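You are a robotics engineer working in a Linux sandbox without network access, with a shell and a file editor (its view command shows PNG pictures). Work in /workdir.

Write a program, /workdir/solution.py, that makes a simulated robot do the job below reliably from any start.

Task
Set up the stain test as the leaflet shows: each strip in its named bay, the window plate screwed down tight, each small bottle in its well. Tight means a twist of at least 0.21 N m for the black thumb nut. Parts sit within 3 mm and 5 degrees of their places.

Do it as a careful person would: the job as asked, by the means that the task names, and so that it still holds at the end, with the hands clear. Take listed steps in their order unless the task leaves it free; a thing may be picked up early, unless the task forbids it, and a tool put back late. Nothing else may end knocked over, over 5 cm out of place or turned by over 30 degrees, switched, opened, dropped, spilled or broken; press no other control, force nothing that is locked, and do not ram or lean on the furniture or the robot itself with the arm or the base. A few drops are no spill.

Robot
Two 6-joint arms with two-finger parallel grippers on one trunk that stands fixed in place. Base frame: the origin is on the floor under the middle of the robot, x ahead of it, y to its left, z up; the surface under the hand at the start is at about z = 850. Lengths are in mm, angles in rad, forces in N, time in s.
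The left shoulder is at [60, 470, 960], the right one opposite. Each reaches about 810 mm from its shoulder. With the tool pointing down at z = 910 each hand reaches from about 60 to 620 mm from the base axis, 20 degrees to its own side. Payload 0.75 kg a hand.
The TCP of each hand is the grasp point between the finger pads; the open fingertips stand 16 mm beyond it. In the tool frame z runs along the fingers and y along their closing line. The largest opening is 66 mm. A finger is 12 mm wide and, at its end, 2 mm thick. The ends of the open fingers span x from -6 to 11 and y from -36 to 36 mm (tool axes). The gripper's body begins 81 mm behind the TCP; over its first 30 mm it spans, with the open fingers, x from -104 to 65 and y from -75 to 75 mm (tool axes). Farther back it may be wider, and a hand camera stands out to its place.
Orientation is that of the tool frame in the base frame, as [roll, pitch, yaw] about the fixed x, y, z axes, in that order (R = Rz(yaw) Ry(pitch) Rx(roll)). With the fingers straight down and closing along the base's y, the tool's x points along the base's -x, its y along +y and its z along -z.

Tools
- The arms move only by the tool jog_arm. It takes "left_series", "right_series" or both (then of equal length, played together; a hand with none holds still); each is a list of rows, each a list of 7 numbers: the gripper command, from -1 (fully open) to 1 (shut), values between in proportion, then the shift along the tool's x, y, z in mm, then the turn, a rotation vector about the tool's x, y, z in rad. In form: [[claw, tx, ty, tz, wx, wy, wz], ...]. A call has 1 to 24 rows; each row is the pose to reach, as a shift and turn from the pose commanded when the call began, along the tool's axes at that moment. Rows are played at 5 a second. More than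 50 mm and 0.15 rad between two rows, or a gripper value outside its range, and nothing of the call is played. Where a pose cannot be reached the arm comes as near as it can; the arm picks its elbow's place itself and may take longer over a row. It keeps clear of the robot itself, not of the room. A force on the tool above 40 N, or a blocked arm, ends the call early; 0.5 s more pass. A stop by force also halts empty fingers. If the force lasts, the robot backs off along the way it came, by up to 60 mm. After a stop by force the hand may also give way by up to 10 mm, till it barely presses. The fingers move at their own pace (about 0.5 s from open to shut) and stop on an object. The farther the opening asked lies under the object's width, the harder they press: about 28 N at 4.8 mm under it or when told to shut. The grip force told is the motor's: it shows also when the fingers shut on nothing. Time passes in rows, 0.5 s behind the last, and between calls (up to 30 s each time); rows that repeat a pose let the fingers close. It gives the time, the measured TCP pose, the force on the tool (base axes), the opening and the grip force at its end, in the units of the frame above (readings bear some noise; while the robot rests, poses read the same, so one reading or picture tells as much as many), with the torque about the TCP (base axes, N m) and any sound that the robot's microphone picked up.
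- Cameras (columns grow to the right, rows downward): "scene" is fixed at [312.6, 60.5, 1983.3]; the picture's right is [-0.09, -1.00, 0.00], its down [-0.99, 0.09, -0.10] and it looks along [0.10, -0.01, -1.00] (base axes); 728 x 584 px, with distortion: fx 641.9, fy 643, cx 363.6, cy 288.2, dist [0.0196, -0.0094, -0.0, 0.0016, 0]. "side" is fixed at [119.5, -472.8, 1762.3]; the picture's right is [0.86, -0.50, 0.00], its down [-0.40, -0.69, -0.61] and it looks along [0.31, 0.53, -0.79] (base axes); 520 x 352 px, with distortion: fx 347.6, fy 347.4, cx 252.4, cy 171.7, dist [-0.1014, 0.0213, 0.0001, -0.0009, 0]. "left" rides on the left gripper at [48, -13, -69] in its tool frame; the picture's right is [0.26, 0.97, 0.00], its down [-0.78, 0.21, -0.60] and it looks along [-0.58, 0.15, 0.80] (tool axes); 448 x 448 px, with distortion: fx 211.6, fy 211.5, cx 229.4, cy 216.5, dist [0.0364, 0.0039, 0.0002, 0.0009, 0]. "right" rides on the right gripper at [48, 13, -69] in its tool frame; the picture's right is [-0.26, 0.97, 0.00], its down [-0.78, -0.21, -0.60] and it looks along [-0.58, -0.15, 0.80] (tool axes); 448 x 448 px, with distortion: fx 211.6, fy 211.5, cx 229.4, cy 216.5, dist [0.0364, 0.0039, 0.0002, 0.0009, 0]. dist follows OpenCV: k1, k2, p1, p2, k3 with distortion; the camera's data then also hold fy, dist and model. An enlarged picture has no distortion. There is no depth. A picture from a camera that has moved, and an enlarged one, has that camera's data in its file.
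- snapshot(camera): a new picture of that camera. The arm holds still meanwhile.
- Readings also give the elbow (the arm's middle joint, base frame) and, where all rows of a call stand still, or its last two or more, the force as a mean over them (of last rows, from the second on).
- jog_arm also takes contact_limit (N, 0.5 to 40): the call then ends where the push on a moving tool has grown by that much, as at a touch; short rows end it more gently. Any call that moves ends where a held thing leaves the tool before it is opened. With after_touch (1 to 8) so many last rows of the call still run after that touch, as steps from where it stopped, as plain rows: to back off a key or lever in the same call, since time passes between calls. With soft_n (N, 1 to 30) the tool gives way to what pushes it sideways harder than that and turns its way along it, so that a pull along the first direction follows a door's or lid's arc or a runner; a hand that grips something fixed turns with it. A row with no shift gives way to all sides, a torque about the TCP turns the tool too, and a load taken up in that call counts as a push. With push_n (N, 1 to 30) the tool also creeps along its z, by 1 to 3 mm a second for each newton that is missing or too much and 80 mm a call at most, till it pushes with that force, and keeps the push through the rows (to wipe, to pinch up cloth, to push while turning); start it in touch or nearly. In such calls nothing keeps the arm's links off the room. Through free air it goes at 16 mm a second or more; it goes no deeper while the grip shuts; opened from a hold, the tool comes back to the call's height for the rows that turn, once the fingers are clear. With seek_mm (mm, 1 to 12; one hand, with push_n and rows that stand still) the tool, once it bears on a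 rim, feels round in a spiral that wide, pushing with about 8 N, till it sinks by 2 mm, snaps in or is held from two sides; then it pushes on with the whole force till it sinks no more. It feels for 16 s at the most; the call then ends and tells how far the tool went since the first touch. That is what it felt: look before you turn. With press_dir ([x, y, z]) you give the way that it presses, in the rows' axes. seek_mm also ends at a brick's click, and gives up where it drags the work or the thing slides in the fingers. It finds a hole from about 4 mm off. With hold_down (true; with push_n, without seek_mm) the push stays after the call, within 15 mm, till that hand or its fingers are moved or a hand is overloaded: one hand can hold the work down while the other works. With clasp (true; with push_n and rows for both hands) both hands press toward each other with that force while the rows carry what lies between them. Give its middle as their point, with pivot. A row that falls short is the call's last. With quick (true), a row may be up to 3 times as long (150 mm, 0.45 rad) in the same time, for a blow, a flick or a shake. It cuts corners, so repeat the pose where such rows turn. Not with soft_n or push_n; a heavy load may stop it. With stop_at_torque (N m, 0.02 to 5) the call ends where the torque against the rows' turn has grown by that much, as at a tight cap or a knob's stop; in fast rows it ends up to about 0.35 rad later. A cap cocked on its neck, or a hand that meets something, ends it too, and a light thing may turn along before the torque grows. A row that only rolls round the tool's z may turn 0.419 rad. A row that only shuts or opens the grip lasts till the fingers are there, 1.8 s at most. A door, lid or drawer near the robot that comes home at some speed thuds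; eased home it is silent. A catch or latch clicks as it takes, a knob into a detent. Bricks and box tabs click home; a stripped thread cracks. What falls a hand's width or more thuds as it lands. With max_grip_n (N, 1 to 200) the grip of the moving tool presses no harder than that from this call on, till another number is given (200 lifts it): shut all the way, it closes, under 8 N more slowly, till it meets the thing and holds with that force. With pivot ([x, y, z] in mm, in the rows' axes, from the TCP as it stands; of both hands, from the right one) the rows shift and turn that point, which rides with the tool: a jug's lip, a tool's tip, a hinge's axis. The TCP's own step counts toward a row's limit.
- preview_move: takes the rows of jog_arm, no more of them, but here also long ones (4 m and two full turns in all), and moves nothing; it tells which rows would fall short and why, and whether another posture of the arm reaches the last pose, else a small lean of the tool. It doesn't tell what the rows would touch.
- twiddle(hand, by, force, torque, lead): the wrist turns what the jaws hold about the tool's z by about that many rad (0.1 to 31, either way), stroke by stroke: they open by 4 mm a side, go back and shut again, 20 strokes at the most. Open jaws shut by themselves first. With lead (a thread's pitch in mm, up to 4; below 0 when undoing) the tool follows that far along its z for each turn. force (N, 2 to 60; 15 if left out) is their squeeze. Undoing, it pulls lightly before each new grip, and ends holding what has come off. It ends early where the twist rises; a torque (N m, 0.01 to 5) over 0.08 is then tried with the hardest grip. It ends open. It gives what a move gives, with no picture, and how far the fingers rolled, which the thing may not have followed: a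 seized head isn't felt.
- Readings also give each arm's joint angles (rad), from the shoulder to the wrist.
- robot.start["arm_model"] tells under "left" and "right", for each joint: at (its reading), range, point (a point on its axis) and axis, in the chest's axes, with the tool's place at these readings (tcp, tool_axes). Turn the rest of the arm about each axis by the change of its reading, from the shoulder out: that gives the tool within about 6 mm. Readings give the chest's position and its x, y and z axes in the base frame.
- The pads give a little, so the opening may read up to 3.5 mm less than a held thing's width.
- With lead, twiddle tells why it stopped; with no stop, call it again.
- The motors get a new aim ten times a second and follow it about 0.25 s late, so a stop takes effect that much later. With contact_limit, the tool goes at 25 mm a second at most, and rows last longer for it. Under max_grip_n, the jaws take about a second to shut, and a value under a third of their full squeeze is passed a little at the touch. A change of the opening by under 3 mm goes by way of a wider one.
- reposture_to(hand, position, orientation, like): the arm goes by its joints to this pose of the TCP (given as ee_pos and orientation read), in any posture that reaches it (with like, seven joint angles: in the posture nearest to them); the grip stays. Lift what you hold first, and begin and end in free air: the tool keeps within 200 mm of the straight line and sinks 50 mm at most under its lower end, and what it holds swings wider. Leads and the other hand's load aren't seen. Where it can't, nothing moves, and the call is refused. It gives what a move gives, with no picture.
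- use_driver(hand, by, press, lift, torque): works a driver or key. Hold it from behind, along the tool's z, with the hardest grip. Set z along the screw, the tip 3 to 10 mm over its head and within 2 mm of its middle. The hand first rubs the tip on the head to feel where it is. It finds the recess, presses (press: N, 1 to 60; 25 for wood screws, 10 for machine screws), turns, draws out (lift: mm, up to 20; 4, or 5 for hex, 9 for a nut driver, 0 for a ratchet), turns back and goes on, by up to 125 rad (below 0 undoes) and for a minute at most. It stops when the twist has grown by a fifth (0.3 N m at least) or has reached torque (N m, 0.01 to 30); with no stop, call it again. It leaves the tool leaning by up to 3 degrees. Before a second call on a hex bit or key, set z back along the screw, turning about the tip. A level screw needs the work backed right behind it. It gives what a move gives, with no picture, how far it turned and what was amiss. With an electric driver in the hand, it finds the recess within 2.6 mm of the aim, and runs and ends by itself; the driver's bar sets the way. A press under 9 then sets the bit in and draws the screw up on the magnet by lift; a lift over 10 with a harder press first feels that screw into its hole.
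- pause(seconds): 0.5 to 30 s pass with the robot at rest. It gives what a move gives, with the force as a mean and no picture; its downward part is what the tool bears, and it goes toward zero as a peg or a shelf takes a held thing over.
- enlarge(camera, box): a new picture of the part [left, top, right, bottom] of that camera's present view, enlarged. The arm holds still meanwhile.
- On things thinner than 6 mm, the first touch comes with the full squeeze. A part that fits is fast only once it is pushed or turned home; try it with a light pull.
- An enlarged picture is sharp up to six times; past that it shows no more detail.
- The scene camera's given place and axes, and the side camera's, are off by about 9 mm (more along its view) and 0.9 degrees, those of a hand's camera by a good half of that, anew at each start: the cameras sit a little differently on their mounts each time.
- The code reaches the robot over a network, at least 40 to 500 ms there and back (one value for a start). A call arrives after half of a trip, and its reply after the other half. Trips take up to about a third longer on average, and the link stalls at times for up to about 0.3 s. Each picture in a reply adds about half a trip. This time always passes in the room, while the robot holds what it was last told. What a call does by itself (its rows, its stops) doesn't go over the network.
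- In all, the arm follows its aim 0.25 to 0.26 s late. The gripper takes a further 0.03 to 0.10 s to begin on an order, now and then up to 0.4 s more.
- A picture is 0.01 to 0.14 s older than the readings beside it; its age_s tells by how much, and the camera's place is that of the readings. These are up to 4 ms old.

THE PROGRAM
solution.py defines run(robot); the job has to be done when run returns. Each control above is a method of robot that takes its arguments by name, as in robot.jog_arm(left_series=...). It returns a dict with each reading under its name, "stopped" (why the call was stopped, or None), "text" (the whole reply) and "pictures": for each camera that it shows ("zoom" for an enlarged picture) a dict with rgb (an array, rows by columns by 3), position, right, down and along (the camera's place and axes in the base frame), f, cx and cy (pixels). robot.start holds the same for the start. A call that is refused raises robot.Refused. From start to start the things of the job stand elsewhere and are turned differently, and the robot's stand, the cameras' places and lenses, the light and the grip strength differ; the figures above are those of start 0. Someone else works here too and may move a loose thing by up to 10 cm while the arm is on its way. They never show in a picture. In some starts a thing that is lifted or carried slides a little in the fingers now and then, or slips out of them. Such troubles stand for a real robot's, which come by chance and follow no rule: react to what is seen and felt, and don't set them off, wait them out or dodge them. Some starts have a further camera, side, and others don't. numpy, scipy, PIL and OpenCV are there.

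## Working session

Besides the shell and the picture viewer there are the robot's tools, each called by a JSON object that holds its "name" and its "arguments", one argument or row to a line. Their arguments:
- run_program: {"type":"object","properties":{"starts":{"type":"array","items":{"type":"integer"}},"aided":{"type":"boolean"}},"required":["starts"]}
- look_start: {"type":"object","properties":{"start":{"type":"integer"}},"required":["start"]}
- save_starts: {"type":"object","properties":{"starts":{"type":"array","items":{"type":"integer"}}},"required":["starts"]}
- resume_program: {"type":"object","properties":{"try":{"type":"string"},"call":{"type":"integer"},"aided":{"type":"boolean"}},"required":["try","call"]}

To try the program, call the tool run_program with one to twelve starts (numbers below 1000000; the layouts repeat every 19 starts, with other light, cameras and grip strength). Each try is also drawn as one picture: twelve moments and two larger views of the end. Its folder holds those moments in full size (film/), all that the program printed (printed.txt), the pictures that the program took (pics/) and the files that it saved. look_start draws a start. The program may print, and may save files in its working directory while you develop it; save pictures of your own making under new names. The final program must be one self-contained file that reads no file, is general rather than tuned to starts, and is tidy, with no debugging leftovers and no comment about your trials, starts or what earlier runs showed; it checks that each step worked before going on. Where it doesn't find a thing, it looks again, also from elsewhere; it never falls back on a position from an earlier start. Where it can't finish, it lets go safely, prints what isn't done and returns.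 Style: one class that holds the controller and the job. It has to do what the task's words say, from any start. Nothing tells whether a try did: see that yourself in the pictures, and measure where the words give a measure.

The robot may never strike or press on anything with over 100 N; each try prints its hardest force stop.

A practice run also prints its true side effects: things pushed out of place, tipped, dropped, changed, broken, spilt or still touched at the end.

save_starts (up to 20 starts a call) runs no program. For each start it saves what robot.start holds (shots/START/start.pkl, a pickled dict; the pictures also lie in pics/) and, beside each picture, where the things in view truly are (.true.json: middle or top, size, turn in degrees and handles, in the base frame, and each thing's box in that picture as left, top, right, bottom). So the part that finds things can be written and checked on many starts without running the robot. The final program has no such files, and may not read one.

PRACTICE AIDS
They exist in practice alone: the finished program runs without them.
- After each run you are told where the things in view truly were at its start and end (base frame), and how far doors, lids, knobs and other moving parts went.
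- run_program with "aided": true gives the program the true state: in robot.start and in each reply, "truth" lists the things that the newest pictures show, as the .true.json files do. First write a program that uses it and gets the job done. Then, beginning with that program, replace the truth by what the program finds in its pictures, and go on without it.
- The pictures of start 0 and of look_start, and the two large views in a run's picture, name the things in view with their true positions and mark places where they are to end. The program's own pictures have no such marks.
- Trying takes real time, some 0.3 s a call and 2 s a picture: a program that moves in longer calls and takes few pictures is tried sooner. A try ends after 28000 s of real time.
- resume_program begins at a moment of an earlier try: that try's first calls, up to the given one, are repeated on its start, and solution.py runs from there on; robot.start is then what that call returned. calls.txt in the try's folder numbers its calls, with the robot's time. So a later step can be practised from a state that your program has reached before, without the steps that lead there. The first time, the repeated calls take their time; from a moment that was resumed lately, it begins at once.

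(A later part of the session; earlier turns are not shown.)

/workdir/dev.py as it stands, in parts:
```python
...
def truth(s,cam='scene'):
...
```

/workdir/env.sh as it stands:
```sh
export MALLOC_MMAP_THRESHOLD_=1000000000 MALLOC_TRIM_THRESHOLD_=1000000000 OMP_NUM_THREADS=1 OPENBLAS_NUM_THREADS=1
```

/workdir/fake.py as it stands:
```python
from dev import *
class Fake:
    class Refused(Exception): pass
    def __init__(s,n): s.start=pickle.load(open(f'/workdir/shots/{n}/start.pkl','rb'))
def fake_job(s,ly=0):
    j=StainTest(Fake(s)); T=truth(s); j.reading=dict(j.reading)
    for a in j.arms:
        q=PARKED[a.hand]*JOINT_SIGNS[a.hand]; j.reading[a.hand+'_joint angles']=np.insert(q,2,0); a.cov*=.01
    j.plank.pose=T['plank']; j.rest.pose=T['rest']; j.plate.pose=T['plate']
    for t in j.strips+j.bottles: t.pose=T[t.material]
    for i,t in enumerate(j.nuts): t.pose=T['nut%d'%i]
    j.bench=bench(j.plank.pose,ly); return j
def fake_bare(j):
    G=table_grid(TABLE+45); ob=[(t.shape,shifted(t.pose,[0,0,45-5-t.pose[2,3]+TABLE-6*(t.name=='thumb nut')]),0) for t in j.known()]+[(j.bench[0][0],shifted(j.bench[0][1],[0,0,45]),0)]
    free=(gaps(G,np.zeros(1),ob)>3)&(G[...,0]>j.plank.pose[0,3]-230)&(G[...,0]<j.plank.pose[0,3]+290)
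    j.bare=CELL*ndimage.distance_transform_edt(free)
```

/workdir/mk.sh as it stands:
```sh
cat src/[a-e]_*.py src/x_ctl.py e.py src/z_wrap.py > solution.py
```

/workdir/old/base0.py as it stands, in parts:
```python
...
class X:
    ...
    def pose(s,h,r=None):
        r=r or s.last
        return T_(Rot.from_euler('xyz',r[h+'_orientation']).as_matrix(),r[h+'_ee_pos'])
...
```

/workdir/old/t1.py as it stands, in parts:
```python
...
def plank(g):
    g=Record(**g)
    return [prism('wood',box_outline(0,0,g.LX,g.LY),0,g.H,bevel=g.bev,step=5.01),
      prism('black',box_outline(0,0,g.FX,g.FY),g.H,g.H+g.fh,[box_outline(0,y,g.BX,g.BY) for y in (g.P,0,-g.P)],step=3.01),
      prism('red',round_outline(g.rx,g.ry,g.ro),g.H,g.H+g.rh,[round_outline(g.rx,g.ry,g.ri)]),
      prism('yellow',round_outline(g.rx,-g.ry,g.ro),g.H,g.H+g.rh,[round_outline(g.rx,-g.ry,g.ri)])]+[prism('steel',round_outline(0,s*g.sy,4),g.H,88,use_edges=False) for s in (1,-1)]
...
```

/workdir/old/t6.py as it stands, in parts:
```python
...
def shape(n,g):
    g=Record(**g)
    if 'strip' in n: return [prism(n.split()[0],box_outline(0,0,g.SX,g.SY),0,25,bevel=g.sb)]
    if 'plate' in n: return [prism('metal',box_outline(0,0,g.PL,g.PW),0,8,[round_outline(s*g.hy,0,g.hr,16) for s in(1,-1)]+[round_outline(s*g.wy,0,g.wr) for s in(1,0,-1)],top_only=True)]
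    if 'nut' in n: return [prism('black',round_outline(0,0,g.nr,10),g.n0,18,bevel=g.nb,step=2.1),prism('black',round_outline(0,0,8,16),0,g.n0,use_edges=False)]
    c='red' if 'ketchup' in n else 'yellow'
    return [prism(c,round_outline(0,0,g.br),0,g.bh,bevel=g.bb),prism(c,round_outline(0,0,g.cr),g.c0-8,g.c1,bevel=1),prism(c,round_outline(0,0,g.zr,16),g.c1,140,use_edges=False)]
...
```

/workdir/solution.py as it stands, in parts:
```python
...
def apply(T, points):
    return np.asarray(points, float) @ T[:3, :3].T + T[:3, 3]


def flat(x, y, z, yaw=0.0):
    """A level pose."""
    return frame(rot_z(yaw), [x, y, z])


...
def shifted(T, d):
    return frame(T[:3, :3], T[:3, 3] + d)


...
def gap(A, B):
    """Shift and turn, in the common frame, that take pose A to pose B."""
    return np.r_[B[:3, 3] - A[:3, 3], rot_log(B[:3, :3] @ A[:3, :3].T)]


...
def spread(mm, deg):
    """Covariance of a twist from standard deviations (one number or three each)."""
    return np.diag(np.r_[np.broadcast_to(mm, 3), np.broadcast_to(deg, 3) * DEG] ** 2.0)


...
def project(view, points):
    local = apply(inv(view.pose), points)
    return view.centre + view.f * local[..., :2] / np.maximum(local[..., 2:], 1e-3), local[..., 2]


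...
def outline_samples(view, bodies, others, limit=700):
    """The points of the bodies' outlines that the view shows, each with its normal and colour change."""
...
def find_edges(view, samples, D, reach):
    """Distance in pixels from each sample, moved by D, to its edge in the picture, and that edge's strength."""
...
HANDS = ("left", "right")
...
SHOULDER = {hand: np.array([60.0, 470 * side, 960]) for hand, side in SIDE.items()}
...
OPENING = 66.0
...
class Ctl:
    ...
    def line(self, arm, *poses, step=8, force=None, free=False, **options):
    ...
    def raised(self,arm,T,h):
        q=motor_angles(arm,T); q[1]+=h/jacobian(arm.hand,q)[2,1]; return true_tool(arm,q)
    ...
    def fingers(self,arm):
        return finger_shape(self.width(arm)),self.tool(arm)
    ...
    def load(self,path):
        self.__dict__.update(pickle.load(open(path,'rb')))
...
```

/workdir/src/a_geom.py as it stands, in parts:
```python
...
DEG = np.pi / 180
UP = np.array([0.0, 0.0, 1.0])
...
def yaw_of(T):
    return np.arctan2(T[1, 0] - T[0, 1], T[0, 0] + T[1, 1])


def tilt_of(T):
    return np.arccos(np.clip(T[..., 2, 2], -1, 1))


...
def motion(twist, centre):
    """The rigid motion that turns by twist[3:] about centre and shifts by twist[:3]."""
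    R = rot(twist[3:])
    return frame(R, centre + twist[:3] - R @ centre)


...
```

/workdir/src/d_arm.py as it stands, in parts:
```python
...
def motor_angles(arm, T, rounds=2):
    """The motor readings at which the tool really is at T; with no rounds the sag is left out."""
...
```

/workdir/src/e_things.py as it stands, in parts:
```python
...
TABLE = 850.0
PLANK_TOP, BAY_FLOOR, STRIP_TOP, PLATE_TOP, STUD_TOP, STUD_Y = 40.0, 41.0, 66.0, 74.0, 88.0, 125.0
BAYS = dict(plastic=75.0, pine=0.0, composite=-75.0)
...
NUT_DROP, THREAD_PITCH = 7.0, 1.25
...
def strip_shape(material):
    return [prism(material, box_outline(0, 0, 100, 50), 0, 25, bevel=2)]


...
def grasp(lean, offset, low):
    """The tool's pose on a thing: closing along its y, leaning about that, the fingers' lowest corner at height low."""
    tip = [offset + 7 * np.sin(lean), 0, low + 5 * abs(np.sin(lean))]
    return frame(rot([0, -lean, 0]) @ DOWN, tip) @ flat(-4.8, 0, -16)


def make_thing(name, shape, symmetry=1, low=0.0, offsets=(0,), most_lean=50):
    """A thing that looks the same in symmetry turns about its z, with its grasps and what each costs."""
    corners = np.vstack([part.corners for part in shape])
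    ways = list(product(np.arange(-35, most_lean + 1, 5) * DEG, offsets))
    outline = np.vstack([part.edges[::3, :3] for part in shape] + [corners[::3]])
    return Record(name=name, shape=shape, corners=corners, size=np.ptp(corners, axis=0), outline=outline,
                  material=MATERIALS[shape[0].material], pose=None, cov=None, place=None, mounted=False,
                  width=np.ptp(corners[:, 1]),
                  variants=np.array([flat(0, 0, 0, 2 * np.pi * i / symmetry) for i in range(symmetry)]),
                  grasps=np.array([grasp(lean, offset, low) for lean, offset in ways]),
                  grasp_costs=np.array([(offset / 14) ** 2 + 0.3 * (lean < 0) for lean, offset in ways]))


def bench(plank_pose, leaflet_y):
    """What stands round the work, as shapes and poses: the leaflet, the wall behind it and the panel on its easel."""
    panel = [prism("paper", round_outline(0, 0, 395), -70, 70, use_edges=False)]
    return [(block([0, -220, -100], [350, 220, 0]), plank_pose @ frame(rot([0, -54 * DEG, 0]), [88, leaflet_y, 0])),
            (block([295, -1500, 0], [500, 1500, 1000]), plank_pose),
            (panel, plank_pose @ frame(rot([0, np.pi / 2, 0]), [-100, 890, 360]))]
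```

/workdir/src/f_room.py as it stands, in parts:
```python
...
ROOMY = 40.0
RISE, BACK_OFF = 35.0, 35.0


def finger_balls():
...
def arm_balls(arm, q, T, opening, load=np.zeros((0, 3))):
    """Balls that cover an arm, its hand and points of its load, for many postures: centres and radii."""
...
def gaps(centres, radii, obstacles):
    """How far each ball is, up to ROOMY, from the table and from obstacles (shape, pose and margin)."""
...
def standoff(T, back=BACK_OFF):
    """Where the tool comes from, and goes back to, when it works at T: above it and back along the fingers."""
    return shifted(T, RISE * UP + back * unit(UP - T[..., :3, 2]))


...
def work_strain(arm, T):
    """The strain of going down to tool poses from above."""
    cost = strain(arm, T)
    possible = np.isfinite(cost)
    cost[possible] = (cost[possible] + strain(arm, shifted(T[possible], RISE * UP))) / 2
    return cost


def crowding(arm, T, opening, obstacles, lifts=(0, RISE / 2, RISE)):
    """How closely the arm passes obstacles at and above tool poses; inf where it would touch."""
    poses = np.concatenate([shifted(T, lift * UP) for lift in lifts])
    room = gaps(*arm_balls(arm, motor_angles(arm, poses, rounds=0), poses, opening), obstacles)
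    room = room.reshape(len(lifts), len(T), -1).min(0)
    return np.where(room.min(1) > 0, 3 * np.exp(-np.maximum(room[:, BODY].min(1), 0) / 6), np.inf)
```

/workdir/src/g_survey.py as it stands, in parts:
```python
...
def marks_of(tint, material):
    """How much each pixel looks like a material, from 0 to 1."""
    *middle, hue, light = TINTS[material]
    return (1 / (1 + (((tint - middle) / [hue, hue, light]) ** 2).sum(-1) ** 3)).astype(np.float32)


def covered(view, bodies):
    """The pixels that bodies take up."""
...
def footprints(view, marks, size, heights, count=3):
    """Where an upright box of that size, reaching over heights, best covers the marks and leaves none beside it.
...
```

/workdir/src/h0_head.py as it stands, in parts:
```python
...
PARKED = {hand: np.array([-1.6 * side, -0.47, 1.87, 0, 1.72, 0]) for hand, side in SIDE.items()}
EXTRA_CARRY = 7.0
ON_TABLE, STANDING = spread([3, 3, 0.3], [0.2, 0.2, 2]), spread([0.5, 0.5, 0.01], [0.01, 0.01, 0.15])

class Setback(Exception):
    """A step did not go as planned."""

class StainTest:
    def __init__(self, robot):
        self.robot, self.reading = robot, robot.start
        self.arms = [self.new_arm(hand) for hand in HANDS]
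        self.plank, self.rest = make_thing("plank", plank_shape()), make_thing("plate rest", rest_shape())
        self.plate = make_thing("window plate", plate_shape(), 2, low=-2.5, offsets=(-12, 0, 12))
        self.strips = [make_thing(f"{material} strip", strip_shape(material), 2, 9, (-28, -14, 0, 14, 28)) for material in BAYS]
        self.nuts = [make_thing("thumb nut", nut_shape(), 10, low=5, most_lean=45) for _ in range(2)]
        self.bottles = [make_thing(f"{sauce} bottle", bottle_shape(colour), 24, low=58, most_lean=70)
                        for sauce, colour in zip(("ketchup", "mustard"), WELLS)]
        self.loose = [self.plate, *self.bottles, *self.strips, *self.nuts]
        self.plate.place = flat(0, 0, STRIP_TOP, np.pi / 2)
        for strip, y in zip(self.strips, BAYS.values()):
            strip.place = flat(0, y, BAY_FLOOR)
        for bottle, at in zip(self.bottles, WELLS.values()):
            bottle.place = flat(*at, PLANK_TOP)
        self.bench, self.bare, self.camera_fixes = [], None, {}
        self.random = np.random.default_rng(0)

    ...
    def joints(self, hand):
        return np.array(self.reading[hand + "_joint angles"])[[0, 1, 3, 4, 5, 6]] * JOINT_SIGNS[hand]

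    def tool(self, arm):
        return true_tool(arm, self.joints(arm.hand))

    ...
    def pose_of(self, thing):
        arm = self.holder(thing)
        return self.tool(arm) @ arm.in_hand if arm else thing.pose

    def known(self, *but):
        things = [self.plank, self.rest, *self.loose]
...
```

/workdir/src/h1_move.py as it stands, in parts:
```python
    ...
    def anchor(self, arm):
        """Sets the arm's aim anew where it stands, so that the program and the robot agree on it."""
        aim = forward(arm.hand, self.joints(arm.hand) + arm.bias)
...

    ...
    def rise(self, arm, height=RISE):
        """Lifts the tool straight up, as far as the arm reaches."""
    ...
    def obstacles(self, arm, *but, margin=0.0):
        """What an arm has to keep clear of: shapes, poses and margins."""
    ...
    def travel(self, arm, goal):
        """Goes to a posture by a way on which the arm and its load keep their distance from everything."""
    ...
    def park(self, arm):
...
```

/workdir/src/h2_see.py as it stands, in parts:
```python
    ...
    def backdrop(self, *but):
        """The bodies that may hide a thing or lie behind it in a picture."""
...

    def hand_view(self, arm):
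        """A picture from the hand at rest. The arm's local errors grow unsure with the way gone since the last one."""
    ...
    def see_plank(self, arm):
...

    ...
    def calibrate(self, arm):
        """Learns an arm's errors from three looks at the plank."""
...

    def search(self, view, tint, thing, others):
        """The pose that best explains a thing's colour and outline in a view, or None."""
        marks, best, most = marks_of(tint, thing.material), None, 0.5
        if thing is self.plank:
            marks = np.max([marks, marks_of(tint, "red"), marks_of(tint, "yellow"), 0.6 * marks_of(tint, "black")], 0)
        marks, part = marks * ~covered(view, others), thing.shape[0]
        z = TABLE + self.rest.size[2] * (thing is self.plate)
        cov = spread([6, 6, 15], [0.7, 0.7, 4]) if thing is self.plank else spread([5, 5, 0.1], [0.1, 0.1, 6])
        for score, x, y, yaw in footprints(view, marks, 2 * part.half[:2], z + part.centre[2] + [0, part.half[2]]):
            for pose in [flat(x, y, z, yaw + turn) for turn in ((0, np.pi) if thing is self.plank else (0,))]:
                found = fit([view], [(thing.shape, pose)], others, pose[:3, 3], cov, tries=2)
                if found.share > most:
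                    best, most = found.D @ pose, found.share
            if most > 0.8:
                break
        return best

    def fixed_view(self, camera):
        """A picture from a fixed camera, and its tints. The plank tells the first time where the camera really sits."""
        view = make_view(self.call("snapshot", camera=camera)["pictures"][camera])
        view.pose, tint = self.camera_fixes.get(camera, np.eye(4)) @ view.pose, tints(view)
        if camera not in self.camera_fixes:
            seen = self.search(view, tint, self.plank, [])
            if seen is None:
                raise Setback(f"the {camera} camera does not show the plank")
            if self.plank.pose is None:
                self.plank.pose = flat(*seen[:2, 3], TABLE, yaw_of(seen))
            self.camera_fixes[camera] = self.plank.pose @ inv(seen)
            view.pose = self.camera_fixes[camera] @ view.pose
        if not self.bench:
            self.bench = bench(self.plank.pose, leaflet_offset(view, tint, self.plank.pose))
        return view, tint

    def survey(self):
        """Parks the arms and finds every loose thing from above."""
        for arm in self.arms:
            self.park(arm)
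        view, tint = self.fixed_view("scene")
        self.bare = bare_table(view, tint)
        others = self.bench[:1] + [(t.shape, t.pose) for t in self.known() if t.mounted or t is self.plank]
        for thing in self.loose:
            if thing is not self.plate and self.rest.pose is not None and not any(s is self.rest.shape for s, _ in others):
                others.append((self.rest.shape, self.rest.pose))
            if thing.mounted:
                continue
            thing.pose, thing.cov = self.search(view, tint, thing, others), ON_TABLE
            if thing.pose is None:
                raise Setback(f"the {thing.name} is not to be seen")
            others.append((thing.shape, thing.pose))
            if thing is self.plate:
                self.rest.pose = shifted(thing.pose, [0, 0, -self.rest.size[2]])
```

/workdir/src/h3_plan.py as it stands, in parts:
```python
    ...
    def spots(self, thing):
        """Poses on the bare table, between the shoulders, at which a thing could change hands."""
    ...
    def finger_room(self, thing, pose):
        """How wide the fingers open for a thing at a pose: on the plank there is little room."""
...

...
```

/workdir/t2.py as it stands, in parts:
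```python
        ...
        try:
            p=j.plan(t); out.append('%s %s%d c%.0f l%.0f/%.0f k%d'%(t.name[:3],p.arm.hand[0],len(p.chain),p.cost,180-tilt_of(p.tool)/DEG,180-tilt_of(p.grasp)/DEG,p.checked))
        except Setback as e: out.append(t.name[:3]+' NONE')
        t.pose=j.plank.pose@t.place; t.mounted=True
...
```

```bash
cd /workdir; . ./env.sh; cat > t3.py <<'E'
from fake import *
for s,ly,name in((1,-16,'pine'),(9,32,'nut')):
    j=fake_job(s,ly); T=truth(s)
    print(s,[(k,T[k][:2,3].astype(int).tolist(),round(yaw_of(T[k])/DEG)) for k in T if s==1])
    t=j.strips[1] if s==1 else j.nuts[0]
    for u in (j.strips[:1] if s==1 else j.strips+[j.plate]): u.pose=j.plank.pose@u.place; u.mounted=True
    fake_bare(j); print('spots',len(j.spots(t)))
    a=j.arms[s==9]; ways=(t.variants[:,None]@t.grasps).reshape(-1,4,4)
    for roll in ((0,-8,8,-15,15,-20,20) if s==1 else (0,)):
        P=t.pose@motion(np.r_[0,0,0,roll*DEG,0,0],12*UP)@ways; c=work_strain(a,P); ok=np.isfinite(c)
        if not ok.any(): print(roll,'no reach'); continue
        P=P[ok]; r=gaps(*arm_balls(a,motor_angles(a,P),P,j.finger_room(t,t.pose)),j.obstacles(a,t)+[(t.shape,t.pose,0)])
        i=np.argsort(-r.min(1))[:4]; print(roll,ok.sum(),c[ok][i],r.min(1)[i],r.argmin(1)[i]-180,180-tilt_of(P[i])/DEG)
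E
python t3.py
```

```text
1 [('plastic', [591, 269], -167), ('pine', [382, 322], 113), ('composite', [356, 190], -132), ('plate', [366, -35], 96), ('red', [437, -326], 109), ('yellow', [559, -532], -132), ('nut0', [371, -226], -166), ('nut1', [452, -429], 100), ('rest', [366, -35], 96), ('plank', [510, -60], 0)]
spots 0
0 180 [0.58 0.84 0.35 0.29] [6. 6. 6. 6.] [-180 -162 -171 -153] [15. 20.  5.  0.]
-8 180 [0.64 0.62 1.07 1.02] [2.19 2.19 2.19 2.19] [-99 -99 -99 -99] [12.78 12.78 16.96 16.96]
8 180 [0.54 0.54 0.77 0.76] [2.19 2.19 2.19 2.19] [-9 -9 -9 -9] [12.78 12.78 16.96 16.96]
-15 140 [3.81 4.12 3.96 3.71] [-1.9 -1.9 -1.9 -1.9] [-9 -9 -9 -9] [42.27 42.27 42.27 42.27]
15 179 [3.16 3.16 3.18 3.28] [-1.9 -1.9 -1.9 -1.9] [-9 -9 -9 -9] [42.27 42.27 42.27 42.27]
-20 98 [4.51 4.16 4.13 3.65] [-4.72 -4.72 -4.72 -4.72] [-9 -9 -9 -9] [43.96 39.67 39.67 35.53]
20 178 [1.24 1.26 1.24 1.25] [-4.72 -4.72 -4.72 -4.72] [-9 -9 -9 -9] [24.81 24.81 24.81 24.81]
9 []
spots 114
0 125 [0.08 4.67 1.92 0.2 ] [ -6.75  -7.8   -8.16 -10.67] [ 1 13  7 26] [ 5. 25. 10. 10.]
```

```bash
cd /workdir; . ./env.sh
cat >> src/f_room.py <<'E'


def cheapest_chain(costs, paid, ends, spots, stops=2):
    """The cheapest chain of carries to one of the ends, with at most so many stops at spots.

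    costs tells what it costs to work at each node in each way (an arm and a grasp), paid what holding the thing in
    each way has cost so far. Gives the total and, for each carry, its way and the node where it ends."""
    arrival = costs + paid
    end, way = np.unravel_index(arrival[ends].argmin(), (len(ends), len(paid)))
    total, carries = arrival[ends[end], way], [(way, ends[end])]
    if stops and len(spots):
        departure = costs[spots] + arrival[spots].min(1, keepdims=True) + EXTRA_CARRY
        longer, later = cheapest_chain(costs, departure.min(0), ends, spots, stops - 1)
        spot = spots[departure[:, later[0][0]].argmin()]
        if longer < total:
            total, carries = longer, [(arrival[spot].argmin(), spot)] + later
    return total, carries
E
python - <<'E'
p='src/f_room.py'; s=open(p).read()
s=s.replace("RISE, BACK_OFF = 35.0, 35.0\n","RISE, BACK_OFF = 35.0, 35.0\nEXTRA_CARRY = 7.0\n"); open(p,'w').write(s)
p='src/h0_head.py'; s=open(p).read()
s=s.replace("EXTRA_CARRY = 7.0\n",""); open(p,'w').write(s)
p='src/h2_see.py'; s=open(p).read()
i=s.index('    def search(')
j=s.index('    def fixed_view(')
s=s[:i]+'''    def guesses(self, view, tint, thing, others):
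        """Poses at which a view may show a thing: where it last was, and where its colour lies."""
        if thing.pose is not None and thing is not self.plank:
            yield thing.pose
        marks = marks_of(tint, thing.material)
        if thing is self.plank:
            marks = np.max([marks, marks_of(tint, "red"), marks_of(tint, "yellow"), 0.6 * marks_of(tint, "black")], 0)
        marks, part = marks * ~covered(view, others), thing.shape[0]
        z = TABLE + self.rest.size[2] * (thing is self.plate)
        for _, x, y, yaw in footprints(view, marks, 2 * part.half[:2], z + part.centre[2] + np.array([0, part.half[2]])):
            yield from (flat(x, y, z, yaw + turn) for turn in ((0, np.pi) if thing is self.plank else (0,)))

    def search(self, view, tint, thing, others):
        """The pose that best explains a thing's colour and outline in a view, or None."""
        cov = spread([6, 6, 15], [0.7, 0.7, 4]) if thing is self.plank else spread([5, 5, 0.1], [0.1, 0.1, 6])
        best, most = None, 0.55
        for pose in self.guesses(view, tint, thing, others):
            found = fit([view], [(thing.shape, pose)], others, pose[:3, 3], cov, tries=2)
            if found.share > most:
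                best, most = found.D @ pose, found.share
            if most > 0.82:
                break
        return best

'''+s[j:]
i=s.index('        others = self.bench[:1]')
s=s[:i]+'''        for thing in self.loose:
            if thing.mounted:
                continue
            thing.pose = self.search(view, tint, thing, self.bench[:1] + [(t.shape, t.pose) for t in self.known(thing)])
            if thing.pose is None:
                raise Setback(f"the {thing.name} is not to be seen")
            if thing is self.plate and abs(thing.pose[2, 3] - TABLE - self.rest.size[2]) < 3:
                self.rest.pose = shifted(thing.pose, -self.rest.size[2] * UP)

'''
open(p,'w').write(s)
p='src/e_things.py'; s=open(p).read()
s=s.replace("pose=None, cov=None, place=None","pose=None, place=None")
s=s.replace("def make_thing(name, shape, symmetry=1, low=0.0, offsets=(0,), most_lean=50):","def make_thing(name, shape, symmetry=1, low=0.0, offsets=(0,), most_lean=50, rolls=(0,)):")
s=s.replace("width=np.ptp(corners[:, 1]),","width=np.ptp(corners[:, 1]), rolls=np.multiply(rolls, DEG),")
open(p,'w').write(s)
p='src/h0_head.py'; s=open(p).read()
s=s.replace('''strip_shape(material), 2, 9, (-28, -14, 0, 14, 28)) for material in BAYS]''','''strip_shape(material), 2, low=9, offsets=(-28, -14, 0, 14, 28),
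                                  rolls=(0, -8, 8, -15, 15)) for material in BAYS]''')
open(p,'w').write(s)
E
cat > src/h3_plan.py <<'E'
    # ------------------------------------------------------------ planning carries

    def spots(self, thing, near):
        """Poses at which a thing can be set down for a while, at those places on the table that near picks."""
        cells = TABLE_GRID[::7, ::7][self.bare[::7, ::7] > thing.width / 2 + 8]
        yaws = np.arange(24 // len(thing.variants)) * 15 * DEG
        poses = np.array([flat(x, y, TABLE, yaw) for x, y in cells[near(cells)] for yaw in yaws]).reshape(-1, 4, 4)
        points = thing.outline[:, :2] @ np.swapaxes(poses[:, :2, :2], 1, 2) + poses[:, None, :2, 3]
        room = ndimage.map_coordinates(self.bare, np.moveaxis((points - TABLE_GRID[0, 0]) / CELL, -1, 0), order=0)
        return list(poses[room.min(1) > 12])

    def hand_over_spots(self, thing):
        """Where both arms may reach a thing: on the table, or for a strip also on the plate while that waits."""
        spots = self.spots(thing, lambda cells: np.max([norm(cells - at[:2], axis=1) for at in SHOULDER.values()], 0) < 760)
        plate = self.plate.pose
        if thing.material in BAYS and not self.plate.mounted and tilt_of(plate) < 2 * DEG:
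            spots += [plate @ flat(x, 0, self.plate.size[2]) for x in range(-75, 76, 15)]
        return spots

    def finger_room(self, thing, pose):
        """How wide the fingers open for a thing at a pose: on the plank there is little room."""
        return min(OPENING, thing.width + (10 if pose[2, 3] > TABLE + 30 else 22))

    def plan(self, thing, ends, spots=None):
        """The next carry of a thing toward one of the ends, or None. A hard carry is weighed against
        chains of carries in which the thing is set down and taken anew."""
        holder, grasps, grasp_costs, rolls = self.holder(thing), thing.grasps, thing.grasp_costs, thing.rolls
        if holder:
            grasps, grasp_costs, rolls = np.r_[grasps, [inv(holder.in_hand)]], np.r_[grasp_costs, 4], rolls[:0]
        starts = [thing.pose @ motion(np.r_[0, 0, 15 * abs(roll), roll, 0, 0], 12 * UP) for roll in rolls]
        poses, ways = starts + ends + (spots or []), thing.variants[:, None] @ grasps
        nodes = np.split(np.arange(len(poses)), np.cumsum([len(starts), len(ends)]))
        costs = np.array([[work_strain(arm, pose @ ways) + grasp_costs / 2 for arm in self.arms] for pose in poses])
        costs[nodes[0]] += (rolls[:, None, None, None] / (7 * DEG)) ** 2
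        costs[nodes[1]] *= 1.5
        obstacles, checked = [self.obstacles(arm, thing) for arm in self.arms], set()
        unchecked = set(nodes[0]) | {nodes[1][0]}
        while unchecked:
            for node, i in product(unchecked, range(2)):
                at, possible = thing.pose if node < len(starts) else poses[node], np.isfinite(costs[node, i])
                if possible.any():
                    costs[node, i][possible] += crowding(self.arms[i], poses[node] @ ways[possible], self.finger_room(thing, at),
                                                         obstacles[i] + [(thing.shape, at, 0)])
            checked |= unchecked
            best = costs.min(2).reshape(len(poses), -1)
            paid = best[nodes[0]].min(0, initial=np.inf)
            if holder:
                paid[(HANDS.index(holder.hand) + 1) * len(grasps) - 1] = 0
            total, carries = cheapest_chain(best, paid, nodes[1], nodes[2])
            unchecked = {node for _, node in carries} - checked if np.isfinite(total) else set()
        if spots is None and total > EXTRA_CARRY + 2 + 3 * bool(holder):
            return self.plan(thing, ends, self.hand_over_spots(thing))
        if not np.isfinite(total):
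            return None
        (way, end), (i, g) = carries[0], divmod(carries[0][0], len(grasps))
        variant = lambda node: thing.variants[costs[node, i, :, g].argmin()]
        carry = Record(arm=self.arms[i], grasp=grasps[g], target=poses[end] @ variant(end), last=len(carries) == 1,
                       total=total, count=len(carries))
        if not holder:
            start = best[nodes[0], way].argmin()
            carry.pose, carry.tool = thing.pose @ variant(start), poses[start] @ variant(start) @ grasps[g]
        return carry

E
cat > src/h4_carry.py <<'E'
    # ------------------------------------------------------------ taking and placing

    def back_off(self, thing):
        """How far the empty hand comes in along its fingers, so as to start clear of the thing."""
        return max(BACK_OFF, thing.size[2] - 65)

    def take(self, thing, carry):
        """Goes to a thing, looks, grips and lifts it. Tells whether it has it; if not, the carry needs a new plan."""
        arm, thing.pose = carry.arm, carry.pose
        G, opening = inv(thing.pose) @ carry.tool, self.finger_room(thing, thing.pose)
        arm.grip = 1 - 2 * opening / OPENING
        self.travel(arm, motor_angles(arm, standoff(carry.tool, self.back_off(thing))))
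        cov = spread([3, 3, 0.3], [0.2, 0.2, (2, 10, 0.1)[(len(thing.variants) > 2) + (len(thing.variants) > 10)]])
        if not self.observe(arm, self.hand_view(arm), thing, cov):
            raise Setback(f"the {thing.name} is not where it was")
        T = (thing.pose @ G)[None]
        cost = work_strain(arm, T) + crowding(arm, T, opening, self.obstacles(arm, thing, margin=-2))
        if not np.isfinite(cost[0]) or norm((T[0] - carry.tool)[:3, 3]) > 20:
            return False
        self.settle(arm, shifted(T[0], RISE * UP), mm=2.5, deg=1.5, tries=2, step=20)
        self.settle(arm, T[0], mm=1.5, deg=0.8, tries=2)
        if not self.observe(arm, self.hand_view(arm), thing, cov):
            raise Setback(f"the {thing.name} has gone from between the fingers")
        if norm(gap(self.tool(arm), thing.pose @ G)[:3]) > 3.5:
            self.settle(arm, thing.pose @ G, mm=1.5, deg=0.8, tries=2)
        self.grip(arm, 0)
        if not -4 < self.opening(arm) - thing.width < 3:
            raise Setback(f"the fingers did not close on the {thing.name}")
        planned = inv(carry.grasp)
        arm.in_hand = motion(gap(planned, inv(self.tool(arm)) @ thing.pose) * [1, 0, 1, 0, 1, 0], planned[:3, 3]) @ planned
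        arm.load = thing
        self.rise(arm, RISE + 10)
        self.see_load(arm, self.hand_view(arm))
        return True

    def release(self, arm):
        """Lets go of the load and lifts the hand off it."""
        thing = arm.load
        thing.pose, arm.load = self.pose_of(thing), None
        self.grip(arm, self.finger_room(thing, thing.pose))
        T = self.tool(arm)
        self.rise(arm)
        self.line(arm, standoff(T, self.back_off(thing)), step=20)

    def hover(self, arm, target):
        """Brings the load above target and looks at the plank and at how the load lies in the fingers."""
        self.travel(arm, motor_angles(arm, standoff(target @ inv(arm.in_hand), 15)))
        self.settle(arm, shifted(target @ inv(arm.in_hand), (RISE - 5) * UP), mm=2, deg=1, tries=1)

    def set_down(self, arm, target):
        """Sets the load down on a level surface for a while."""
        thing = arm.load
        self.hover(arm, target)
        view = self.hand_view(arm)
        self.see_load(arm, view)
        self.observe(arm, view, self.plate if target[2, 3] > TABLE + 5 else self.plank, STANDING)
        T = target @ inv(arm.in_hand)
        self.settle(arm, self.raised(arm, T, 10), mm=2, deg=1, tries=2)
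        self.line(arm, T, push=-2.5 * UP, step=3, hold=2)
        self.release(arm)
        thing.pose = flat(*thing.pose[:2, 3], target[2, 3], yaw_of(thing.pose))

    def misfit(self, thing, pose):
        """How far a thing's base is from its place on the plank: sideways, and upward at its highest corner."""
        local = inv(self.plank.pose @ thing.place) @ pose
        base = thing.corners[thing.corners[:, 2] < 7] * [1, 1, 0]
        return norm(local[:2, 3]), apply(local, base)[:, 2].max()

    def seat_strip(self, arm, target):
        """Dips one corner of a strip into its bay, slides it into the bay's corner and lays it flat."""
        x, y = self.random.choice([-1, 1], 2) if arm.load.tries else (1, 1)
        dipped = motion(np.r_[0, 0, 0, -4 * y, 2 * x, 0] * DEG, np.array([50.0 * x, 25 * y, 0]))
        at = lambda inward, lean=np.eye(4): target @ flat(inward * x, inward * y, 0) @ lean @ inv(arm.in_hand)
        self.settle(arm, self.raised(arm, at(-2.5, dipped), 11), deg=0.4)
        self.line(arm, at(-2.5, dipped), push=-2 * UP, step=3)
        self.line(arm, at(4.5, dipped), at(4.5), at(1), push=-2.5 * UP, step=1.5, hold=0)
        self.line(arm, at(0), push=-5 * UP, step=1.5, hold=2)

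    def lower_into(self, arm, target, depth):
        """Lowers the load by depth past the edge that guides it to target, circling where it catches on that edge."""
        T = target @ inv(arm.in_hand)
        entry = shifted(T, depth * UP)
        self.settle(arm, self.raised(arm, entry, 7), mm=0.7, deg=0.25, tries=4)
        for radius in (0, 1.5, 3):
            circle = [shifted(entry, radius * np.array([np.cos(a), np.sin(a), 0])) for a in np.arange(11) * np.pi / 4]
            self.line(arm, *circle[:11 if radius else 1], push=-2.5 * UP, step=2, hold=2)
            if self.tool(arm)[2, 3] < entry[2, 3] - 3:
                break
        self.line(arm, T, push=-2.5 * UP, step=4, hold=2)

    def mount(self, arm, target):
        """Puts the load in its place on the plank, lets go and checks that it sits there."""
        thing, turn = arm.load, inv(self.plank.pose) @ target
        self.hover(arm, target)
        view = self.see_plank(arm)
        for thing.tries in range(4):
            self.see_load(arm, view)
            target = self.plank.pose @ turn
            if thing.material in BAYS:
                self.seat_strip(arm, target)
            else:
                self.lower_into(arm, target, thing.depth)
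            self.see_load(arm, self.see_plank(arm))
            aside, above = self.misfit(thing, self.pose_of(thing))
            if aside < 2.5 and above < thing.allowance:
                break
            self.rise(arm, thing.depth + 12)
            view = self.see_plank(arm)
        else:
            raise Setback(f"the {thing.name} does not go into its place")
        self.release(arm)
        thing.pose = self.plank.pose @ thing.place @ flat(0, 0, 0, yaw_of(inv(self.plank.pose @ thing.place) @ thing.pose))
        self.check_seat(arm, thing)

    def check_seat(self, arm, thing):
        view = self.see_plank(arm)
        found = fit([view], [(thing.shape, thing.pose)], self.backdrop(thing), thing.pose[:3, 3], spread(2, [3, 3, 1]))
        if found.share < 0.5:
            raise Setback(f"the {thing.name} is not seen in its place")
        aside, above = self.misfit(thing, found.D @ thing.pose)
        thing.mounted = aside < 2.5 and above < 2.8
        if not thing.mounted:
            thing.pose = found.D @ thing.pose

    def carry(self, thing, ends):
        """Takes a thing, or goes on with it, and brings it one carry nearer to one of the ends.

        Gives the last carry, with the thing still in the hand, or None where it was set down on the way."""
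        if not self.holder(thing):
            self.survey()
        for _ in range(4):
            carry = self.plan(thing, ends)
            if carry is None:
                raise Blocked(f"no arm can carry the {thing.name}")
            if self.holder(thing):
                return carry
            for arm in self.arms:
                if arm is not carry.arm:
                    self.park(arm)
            self.take(thing, carry)
        raise Setback(f"the {thing.name} could not be taken")

    def bring(self, thing):
        """Brings a thing to its place on the plank."""
        for _ in range(6):
            if thing.mounted:
                return
            try:
                carry = self.carry(thing, [shifted(self.plank.pose @ thing.place, thing.let_fall * UP)])
            except Blocked:
                self.make_room(thing)
                continue
            if carry.last:
                self.mount(carry.arm, carry.target)
            else:
                self.set_down(carry.arm, carry.target)
        if not thing.mounted:
            raise Setback(f"the {thing.name} does not sit in its place")

    def make_room(self, thing):
        """Moves the tallest close neighbour of a thing that no hand can get at."""
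        away = lambda other: norm((other.pose - thing.pose)[:2, 3])
        near = [other for other in self.loose if other is not thing and not other.mounted and away(other) < 190]
        if not near or self.holder(thing):
            raise Setback(f"no arm can carry the {thing.name}")
        other = min(near, key=lambda other: away(other) - other.size[2] / 2)
        ends = self.spots(other, lambda cells: (norm(cells - thing.pose[:2, 3], axis=1) > 190)
                          & (norm(cells - other.pose[:2, 3], axis=1) < 320))
        carry = self.carry(other, ends)
        self.set_down(carry.arm, carry.target)

E
cat > src/h6_job.py <<'E'
    # ------------------------------------------------------------ the job

    def get_ready(self):
        for arm in self.arms:
            self.anchor(arm)
            q = self.joints(arm.hand)
            self.swing(arm, [np.r_[q[0], PARKED[arm.hand][1:]], PARKED[arm.hand]])
        self.survey()
        for arm in self.arms:
            self.calibrate(arm)

    def bring_nut(self, y):
        """Sets the loose nut that lies nearest to a stud on it."""
        stud = apply(self.plank.pose, [0, y, 0])
        nut = min((n for n in self.nuts if not n.mounted), key=lambda n: norm(n.pose[:3, 3] - stud))
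        nut.place = flat(0, y, STUD_TOP - NUT_DROP)
        self.bring(nut)

    def do_job(self):
        self.get_ready()
        for thing in [*self.strips, self.plate]:
            self.bring(thing)
        for y in (STUD_Y, -STUD_Y):
            self.bring_nut(y)
        self.tighten()
        for thing in self.bottles:
            self.bring(thing)
        for arm in self.arms:
            self.park(arm)


def run(robot):
    StainTest(robot).do_job()
E
cat > src/h5_screw.py <<'E'
    def tighten(self):
        pass

E
python - <<'E'
p='src/h0_head.py'; s=open(p).read()
s=s.replace('''class StainTest:''','''class Blocked(Setback):
    """No arm can get at a thing."""


class StainTest:''')
s=s.replace('''        self.bench, self.bare''','''        for things, depth, allowance, let_fall in ((self.strips, 4, 2.5, 0), ([self.plate], 17, 9, 5), (self.nuts, 7, 3.5, 0), (self.bottles, 16, 6, 0)):
            for t in things: t.depth, t.allowance, t.let_fall = depth, allowance, let_fall
        self.bench, self.bare''')
open(p,'w').write(s)
p='t2.py'; s=open(p).read()
s=s.replace("p=j.plan(t); out","p=j.plan(t,[shifted(j.plank.pose@t.place,t.let_fall*UP)]); assert p; out").replace("len(p.chain),p.cost","p.count,p.total").replace(" k%d'"," '").replace("180-tilt_of(p.grasp)/DEG,p.checked","180-tilt_of(p.grasp)/DEG").replace("except Setback as e","except AssertionError")
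open(p,'w').write(s)
E
cat > src/z_wrap.py <<'E'

# ======== development only
import pickle,time,sys
np.set_printoptions(precision=1,suppress=True,linewidth=200)
def fmt(t): return np.r_[t[:3],t[3:]/DEG]
_fit=fit; LAST=[None]
def fit(views,bodies,others,centre,cov,tries=3):
    r=_fit(views,bodies,others,centre,cov,tries); LAST[0]=(r,views[0],[(s,r.D@p) for s,p in bodies],others,views[0].pose.copy()); return r
class Dev(StainTest):
    n=0; truth={}; depth=0
    def say(s,*a): print('#%d t%.0f'%(s.n,s.reading['time']),' '*s.depth,*a)
    def call(s,name,**k):
        r=super().call(name,**k); s.n+=1
        for t in r.get('truth',[]): s.truth[t['name']+('%d'%(t['centre'][2]>900)+'LR'[t['centre'][1]<s.plank.pose[1,3]] if 'nut' in t['name'] and s.plank.pose is not None else '')]=t
        x=[l for l in r['text'].split('\n') if not l.startswith(('left_','right_','chest','time','taken','truth')) and 'joints allow' not in l and 'of its own' not in l]
        if x: s.say('   |',' | '.join(x)[:250])
        return r
    def true(s,t):
        w=t.name.split(); w=w[0] if w[-1] in('strip','bottle') else 'window' if w[-1]=='plate' else w[-1]
        c=[x for k,x in s.truth.items() if w in k]
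        if not c or 'stain test plank' not in s.truth: return ''
        p=s.pose_of(t); x=min(c,key=lambda x:norm(np.array(x['centre'])-p[:3,3])); P=s.truth['stain test plank']
        return 'TRUE %s y%d t%d'%((np.array(x['centre'])-[*P['centre'][:2],850]).astype(int).tolist(),x['yaw'],x['tilt'])
    def snap(s,tag,k=1.3):
        r,v,B,O,pose=LAST[0]; keep=v.pose; v.pose=pose
        im=cv2.resize(v.rgb[...,::-1],None,fx=k,fy=k,interpolation=cv2.INTER_CUBIC); t0=time.process_time()
        e=outline_samples(v,B,O,250)
        if len(e.points):
            o,m,_,_=find_edges(v,e,np.eye(4),4)
            for p,oo,mm in zip(project(v,e.points)[0],o,m):
                cv2.circle(im,tuple(int(x) for x in np.round(((p+.5)*k-.5)*16)),18,(0,255,0) if abs(oo)<1.3 and mm>2 else (0,0,255),-1,cv2.LINE_AA,4)
        v.pose=keep; cv2.imwrite('d%03d_%s.jpg'%(s.n,tag.split()[0]),im)
    def res(s): r=LAST[0][0]; return '%s sh%.2f n%d'%(fmt(r.twist),r.share,r.count)
    def observe(s,arm,view,thing,cov):
        ok=super().observe(arm,view,thing,cov); s.say('see',thing.name[:7],s.res(),'' if ok else 'FAIL'); s.snap(thing.name); return ok
    def see_load(s,arm,view):
        ok=super().see_load(arm,view); s.say('load',s.res(),'' if ok else 'FAIL'); s.snap('load'); return ok
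    def search(s,view,tint,thing,others):
        p=super().search(view,tint,thing,others)
        if p is None or thing.pose is None or norm((p-thing.pose)[:3,3])>3: s.say('search',thing.name[:7],None if p is None else (p[:3,3],round(yaw_of(p)/DEG),round(tilt_of(p)/DEG)),'sh%.2f'%LAST[0][0].share)
        return p
    def plan(s,thing,ends,spots=None):
        t0=time.process_time(); c=super().plan(thing,ends,spots)
        if spots is None: s.say('PLAN',thing.name,c and '%s n%d c%.1f lean %.0f off %.0f to %s'%(c.arm.hand,c.count,c.total,(180-tilt_of(c.grasp)/DEG)*np.sign(c.grasp[0,2]),apply(c.grasp,[4.8,0,9])[0],c.target[:3,3]),'%.1fs'%(time.process_time()-t0))
        return c
    def settle(s,arm,T,**k):
        n=s.n; super().settle(arm,T,**k); s.say('settle',s.n-n,fmt(gap(s.tool(arm),T)),'bias',(arm.bias*1000).round().astype(int))
    def swing(s,arm,ps):
        try: super().swing(arm,ps)
        finally: s.say('swing',arm.hand,len(ps),'miss',(1000*(ps[-1]-s.joints(arm.hand))).round().astype(int))
    def grip(s,arm,o,**k):
        super().grip(arm,o,**k); s.say('grip',o,s.opening(arm),s.reading[arm.hand+'_grasp_force'])
    def misfit(s,t,pose):
        m=super().misfit(t,pose); s.say('MISFIT',t.name[:7],'%.1f %.1f'%m,s.true(t)); return m
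    def check_seat(s,arm,t):
        try: super().check_seat(arm,t)
        finally: s.say('SEAT',t.name,t.mounted,s.res()); s.snap('seat')
    def survey(s):
        super().survey(); s.dump('survey')
    def dump(s,tag):
        pickle.dump({k:v for k,v in s.__dict__.items() if k not in('robot','reading')},open('s%03d.pkl'%s.n,'wb')); s.say('STATE',tag)
    @classmethod
    def resumed(c,robot,path):
        s=c.__new__(c); s.__dict__.update(pickle.load(open(path,'rb'))); s.robot,s.reading=robot,robot.start; return s
def run(robot):
    import contextlib,traceback
    with open('log.txt','w',buffering=1) as f, contextlib.redirect_stdout(f):
        try: return experiment(robot)
        except Exception: err=traceback.format_exc(); print(err)
    print('\n'.join(err.split('\n')[-5:]))
E
echo 'cat src/[a-h]*.py src/z_wrap.py e.py > solution.py; python -m py_compile solution.py' > mk.sh
cat > e.py <<'E'
def experiment(robot):
    Dev(robot).do_job()
E
sh mk.sh; python t2.py 1 9 4 0
```

```text
1 [510 -60] pla l1 c8 l35/35 |pin l2 c11 l0/0 |com l2 c9 l5/5 |win r1 c5 l30/30 |thu r2 c10 l0/0 |thu r1 c1 l10/10 |ket r2 c13 l20/20 |mus r1 c3 l15/15  8s
9 [ 560 -110] pla l2 c20 l30/30 |pin l2 c14 l25/25 |com l2 c11 l25/25 |win r1 c7 l35/35 |thu r1 c10 l45/45 |thu NONE|ket r2 c16 l20/20 |mus r1 c3 l15/15  5s
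4 [460 -60] pla l1 c7 l26/25 |pin l2 c9 l0/0 |com l2 c7 l5/5 |win r1 c2 l20/20 |thu r1 c8 l40/40 |thu r1 c0 l0/0 |ket r1 c15 l55/55 |mus r1 c3 l15/15  5s
0 [510  40] pla l1 c1 l15/15 |pin l1 c5 l30/30 |com l2 c13 l0/0 |win l1 c6 l35/35 |thu r2 c9 l15/15 |thu r1 c2 l20/20 |ket r2 c12 l20/20 |mus r1 c3 l20/20  5s
```

{"name": "run_program", "arguments": {
  "starts": [13],
  "aided": true
}}

```text
start 13: the program ran to its end; ended at 29 s after 8 calls; force stops 0; side effects: none; picture: runs/016_start13/film.png
truly, at the start (base frame, mm): plastic test strip middle [581.0, 383.0, 862.0], turned -44.0 degrees; pine test strip middle [344.0, 423.0, 862.0], turned -72.0 degrees; composite test strip middle [322.0, 294.0, 862.0], turned -13.0 degrees; window plate middle [317.0, -71.0, 868.0], turned -100.0 degrees; small ketchup bottle middle [336.0, -407.0, 920.0], turned 157.0 degrees; small mustard bottle middle [315.0, -328.0, 920.0], turned 6.0 degrees; black thumb nut middle [465.0, -285.0, 859.0], turned 103.0 degrees; black thumb nut middle [509.0, -218.0, 859.0], turned -14.0 degrees; plate rest middle [317.0, -71.0, 857.0], turned -100.0 degrees; stain test plank middle [460.0, 40.0, 894.0], turned -90.0 degrees; stain test leaflet middle [656.0, 15.0, 983.0], turned -87.0 degrees
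truly, at the end (base frame, mm): plastic test strip middle [581.0, 383.0, 862.0], turned -44.0 degrees; pine test strip middle [344.0, 423.0, 862.0], turned -72.0 degrees; composite test strip middle [322.0, 294.0, 862.0], turned -13.0 degrees; window plate middle [317.0, -71.0, 868.0], turned -100.0 degrees; small ketchup bottle middle [336.0, -407.0, 920.0], turned 157.0 degrees; small mustard bottle middle [315.0, -328.0, 920.0], turned 6.0 degrees; black thumb nut middle [465.0, -285.0, 859.0], turned 103.0 degrees; black thumb nut middle [509.0, -218.0, 859.0], turned -14.0 degrees; stain test plank middle [460.0, 40.0, 894.0], turned -90.0 degrees; plate rest middle [317.0, -71.0, 857.0], turned -100.0 degrees; stain test leaflet middle [656.0, 15.0, 983.0], turned -87.0 degrees
  File "solution.py", line 1480, in call
    for t in r.get('truth',[]): s.truth[t['name']+('%d'%(t['centre'][2]>900)+'LR'[t['centre'][1]<s.plank.pose[1,3]] if 'nut' in t['name'] and s.plank.pose is not None else '')]=t
                                                                             ~~~~^^^^^^^^^^^^^^^^^^^^^^^^^^^^^^^^^^
TypeError: string indices must be integers, not 'numpy.bool'
```

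```bash
cd /workdir
cut -c1-130 $(ls -d runs/* | tail -1)/log.txt | head -90
```

```text
#3 t8  swing left 2 miss [-8 17 -1  2 -1 -3]
#6 t16  swing right 2 miss [-2 17 -8  2 -6  0]
#7 t16  search plank (array([454.8,  41. , 854.1]), 0, 0) sh1.00
#7 t16  search window  (array([310. , -68.4, 864. ]), 79, 0) sh1.00
#7 t16  search ketchup (array([ 327.6, -405.5,  850. ]), 0, 0) sh0.85
#7 t16  search mustard (array([ 307. , -327.2,  850. ]), 0, 0) sh0.92
#7 t16  search plastic (array([576.9, 383.5, 850. ]), 46, 0) sh1.00
#7 t16  search pine st (array([340.7, 424.6, 850. ]), 17, 0) sh1.00
#7 t16  search composi (array([317.8, 296.1, 850. ]), 77, 0) sh1.00
#7 t16  search thumb n (array([ 501.9, -216.6,  850. ]), 0, 0) sh0.84
#7 t16  search thumb n (array([ 457.7, -283.4,  850. ]), 0, 0) sh0.88
#7 t16  STATE survey
#8 t29  swing left 1 miss [  4   4 -11   0   2   0]
Traceback (most recent call last):
  File "solution.py", line 1534, in run
    try: return experiment(robot)
                ~~~~~~~~~~^^^^^^^
  File "solution.py", line 1538, in experiment
    Dev(robot).do_job()
    ~~~~~~~~~~~~~~~~~^^
  File "solution.py", line 1453, in do_job
    self.get_ready()
    ~~~~~~~~~~~~~~^^
  File "solution.py", line 1443, in get_ready
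    self.calibrate(arm)
    ~~~~~~~~~~~~~~^^^^^
  File "solution.py", line 1138, in calibrate
    self.travel(arm, posture)
    ~~~~~~~~~~~^^^^^^^^^^^^^^
  File "solution.py", line 1054, in travel
    self.swing(arm, best)
    ~~~~~~~~~~^^^^^^^^^^^
  File "solution.py", line 1515, in swing
    try: super().swing(arm,ps)
         ~~~~~~~~~~~~~^^^^^^^^
  File "solution.py", line 948, in swing
    self.send(arm, aims)
    ~~~~~~~~~^^^^^^^^^^^
  File "solution.py", line 920, in send
    stopped = self.call("jog_arm", **{arm.hand + "_series": series}, **options)["stopped"]
              ~~~~~~~~~^^^^^^^^^^^^^^^^^^^^^^^^^^^^^^^^^^^^^^^^^^^^^^^^^^^^^^^^
  File "solution.py", line 1480, in call
    for t in r.get('truth',[]): s.truth[t['name']+('%d'%(t['centre'][2]>900)+'LR'[t['centre'][1]<s.plank.pose[1,3]] if 'nut' in t[
                                                                             ~~~~^^^^^^^^^^^^^^^^^^^^^^^^^^^^^^^^^^
TypeError: string indices must be integers, not 'numpy.bool'
```

```bash
cd /workdir; sed -i "s/'LR'\[t\['centre'\]\[1\]<s.plank.pose\[1,3\]\]/'LR'[int(t['centre'][1]<s.plank.pose[1,3])]/" src/z_wrap.py; sh mk.sh; cat > lg.sh <<'E'
# lg.sh RUN pattern [from] : filtered log
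f=$(ls -d runs/$1* | tail -1)/log.txt; grep -E "$2" $f | grep -v '^  ' | cut -c1-${W:-120} | tail -n +${3:-1} | head -${4:-70}; grep -A40 Traceback $f | grep -E 'in [a-z_]+$|^[A-Za-z]+.*:' | sed 's/.*, in /> /' | tr '\n' ' ' | cut -c1-500; echo
E
```

```text
(no output)
```

{"name": "run_program", "arguments": {
  "starts": [13],
  "aided": true
}}

```text
start 13: the program ran to its end; ended at 109 s after 59 calls; force stops 0; side effects: none; picture: runs/017_start13/film.png
truly, at the start (base frame, mm): plastic test strip middle [581.0, 383.0, 862.0], turned -44.0 degrees; pine test strip middle [344.0, 423.0, 862.0], turned -72.0 degrees; composite test strip middle [322.0, 294.0, 862.0], turned -13.0 degrees; window plate middle [317.0, -71.0, 868.0], turned -100.0 degrees; small ketchup bottle middle [336.0, -407.0, 920.0], turned 157.0 degrees; small mustard bottle middle [315.0, -328.0, 920.0], turned 6.0 degrees; black thumb nut middle [465.0, -285.0, 859.0], turned 103.0 degrees; black thumb nut middle [509.0, -218.0, 859.0], turned -14.0 degrees; plate rest middle [317.0, -71.0, 857.0], turned -100.0 degrees; stain test plank middle [460.0, 40.0, 894.0], turned -90.0 degrees; stain test leaflet middle [656.0, 15.0, 983.0], turned -87.0 degrees
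truly, at the end (base frame, mm): plastic test strip middle [304.0, 153.0, 862.0], turned -134.0 degrees; pine test strip middle [344.0, 423.0, 862.0], turned -72.0 degrees; composite test strip middle [322.0, 294.0, 862.0], turned -13.0 degrees; window plate middle [317.0, -71.0, 868.0], turned -100.0 degrees; small ketchup bottle middle [336.0, -407.0, 920.0], turned 157.0 degrees; small mustard bottle middle [315.0, -328.0, 920.0], turned 6.0 degrees; black thumb nut middle [465.0, -285.0, 859.0], turned 103.0 degrees; black thumb nut middle [509.0, -218.0, 859.0], turned -14.0 degrees; stain test plank middle [460.0, 40.0, 894.0], turned -90.0 degrees; plate rest middle [317.0, -71.0, 857.0], turned -100.0 degrees; stain test leaflet middle [656.0, 15.0, 983.0], turned -87.0 degrees
    ~~~~~~~~~^^^^^^^^^^^^^^
  File "solution.py", line 1274, in take
    raise Setback(f"the {thing.name} is not where it was")
<run_path>.Setback: the plastic strip is not where it was
```

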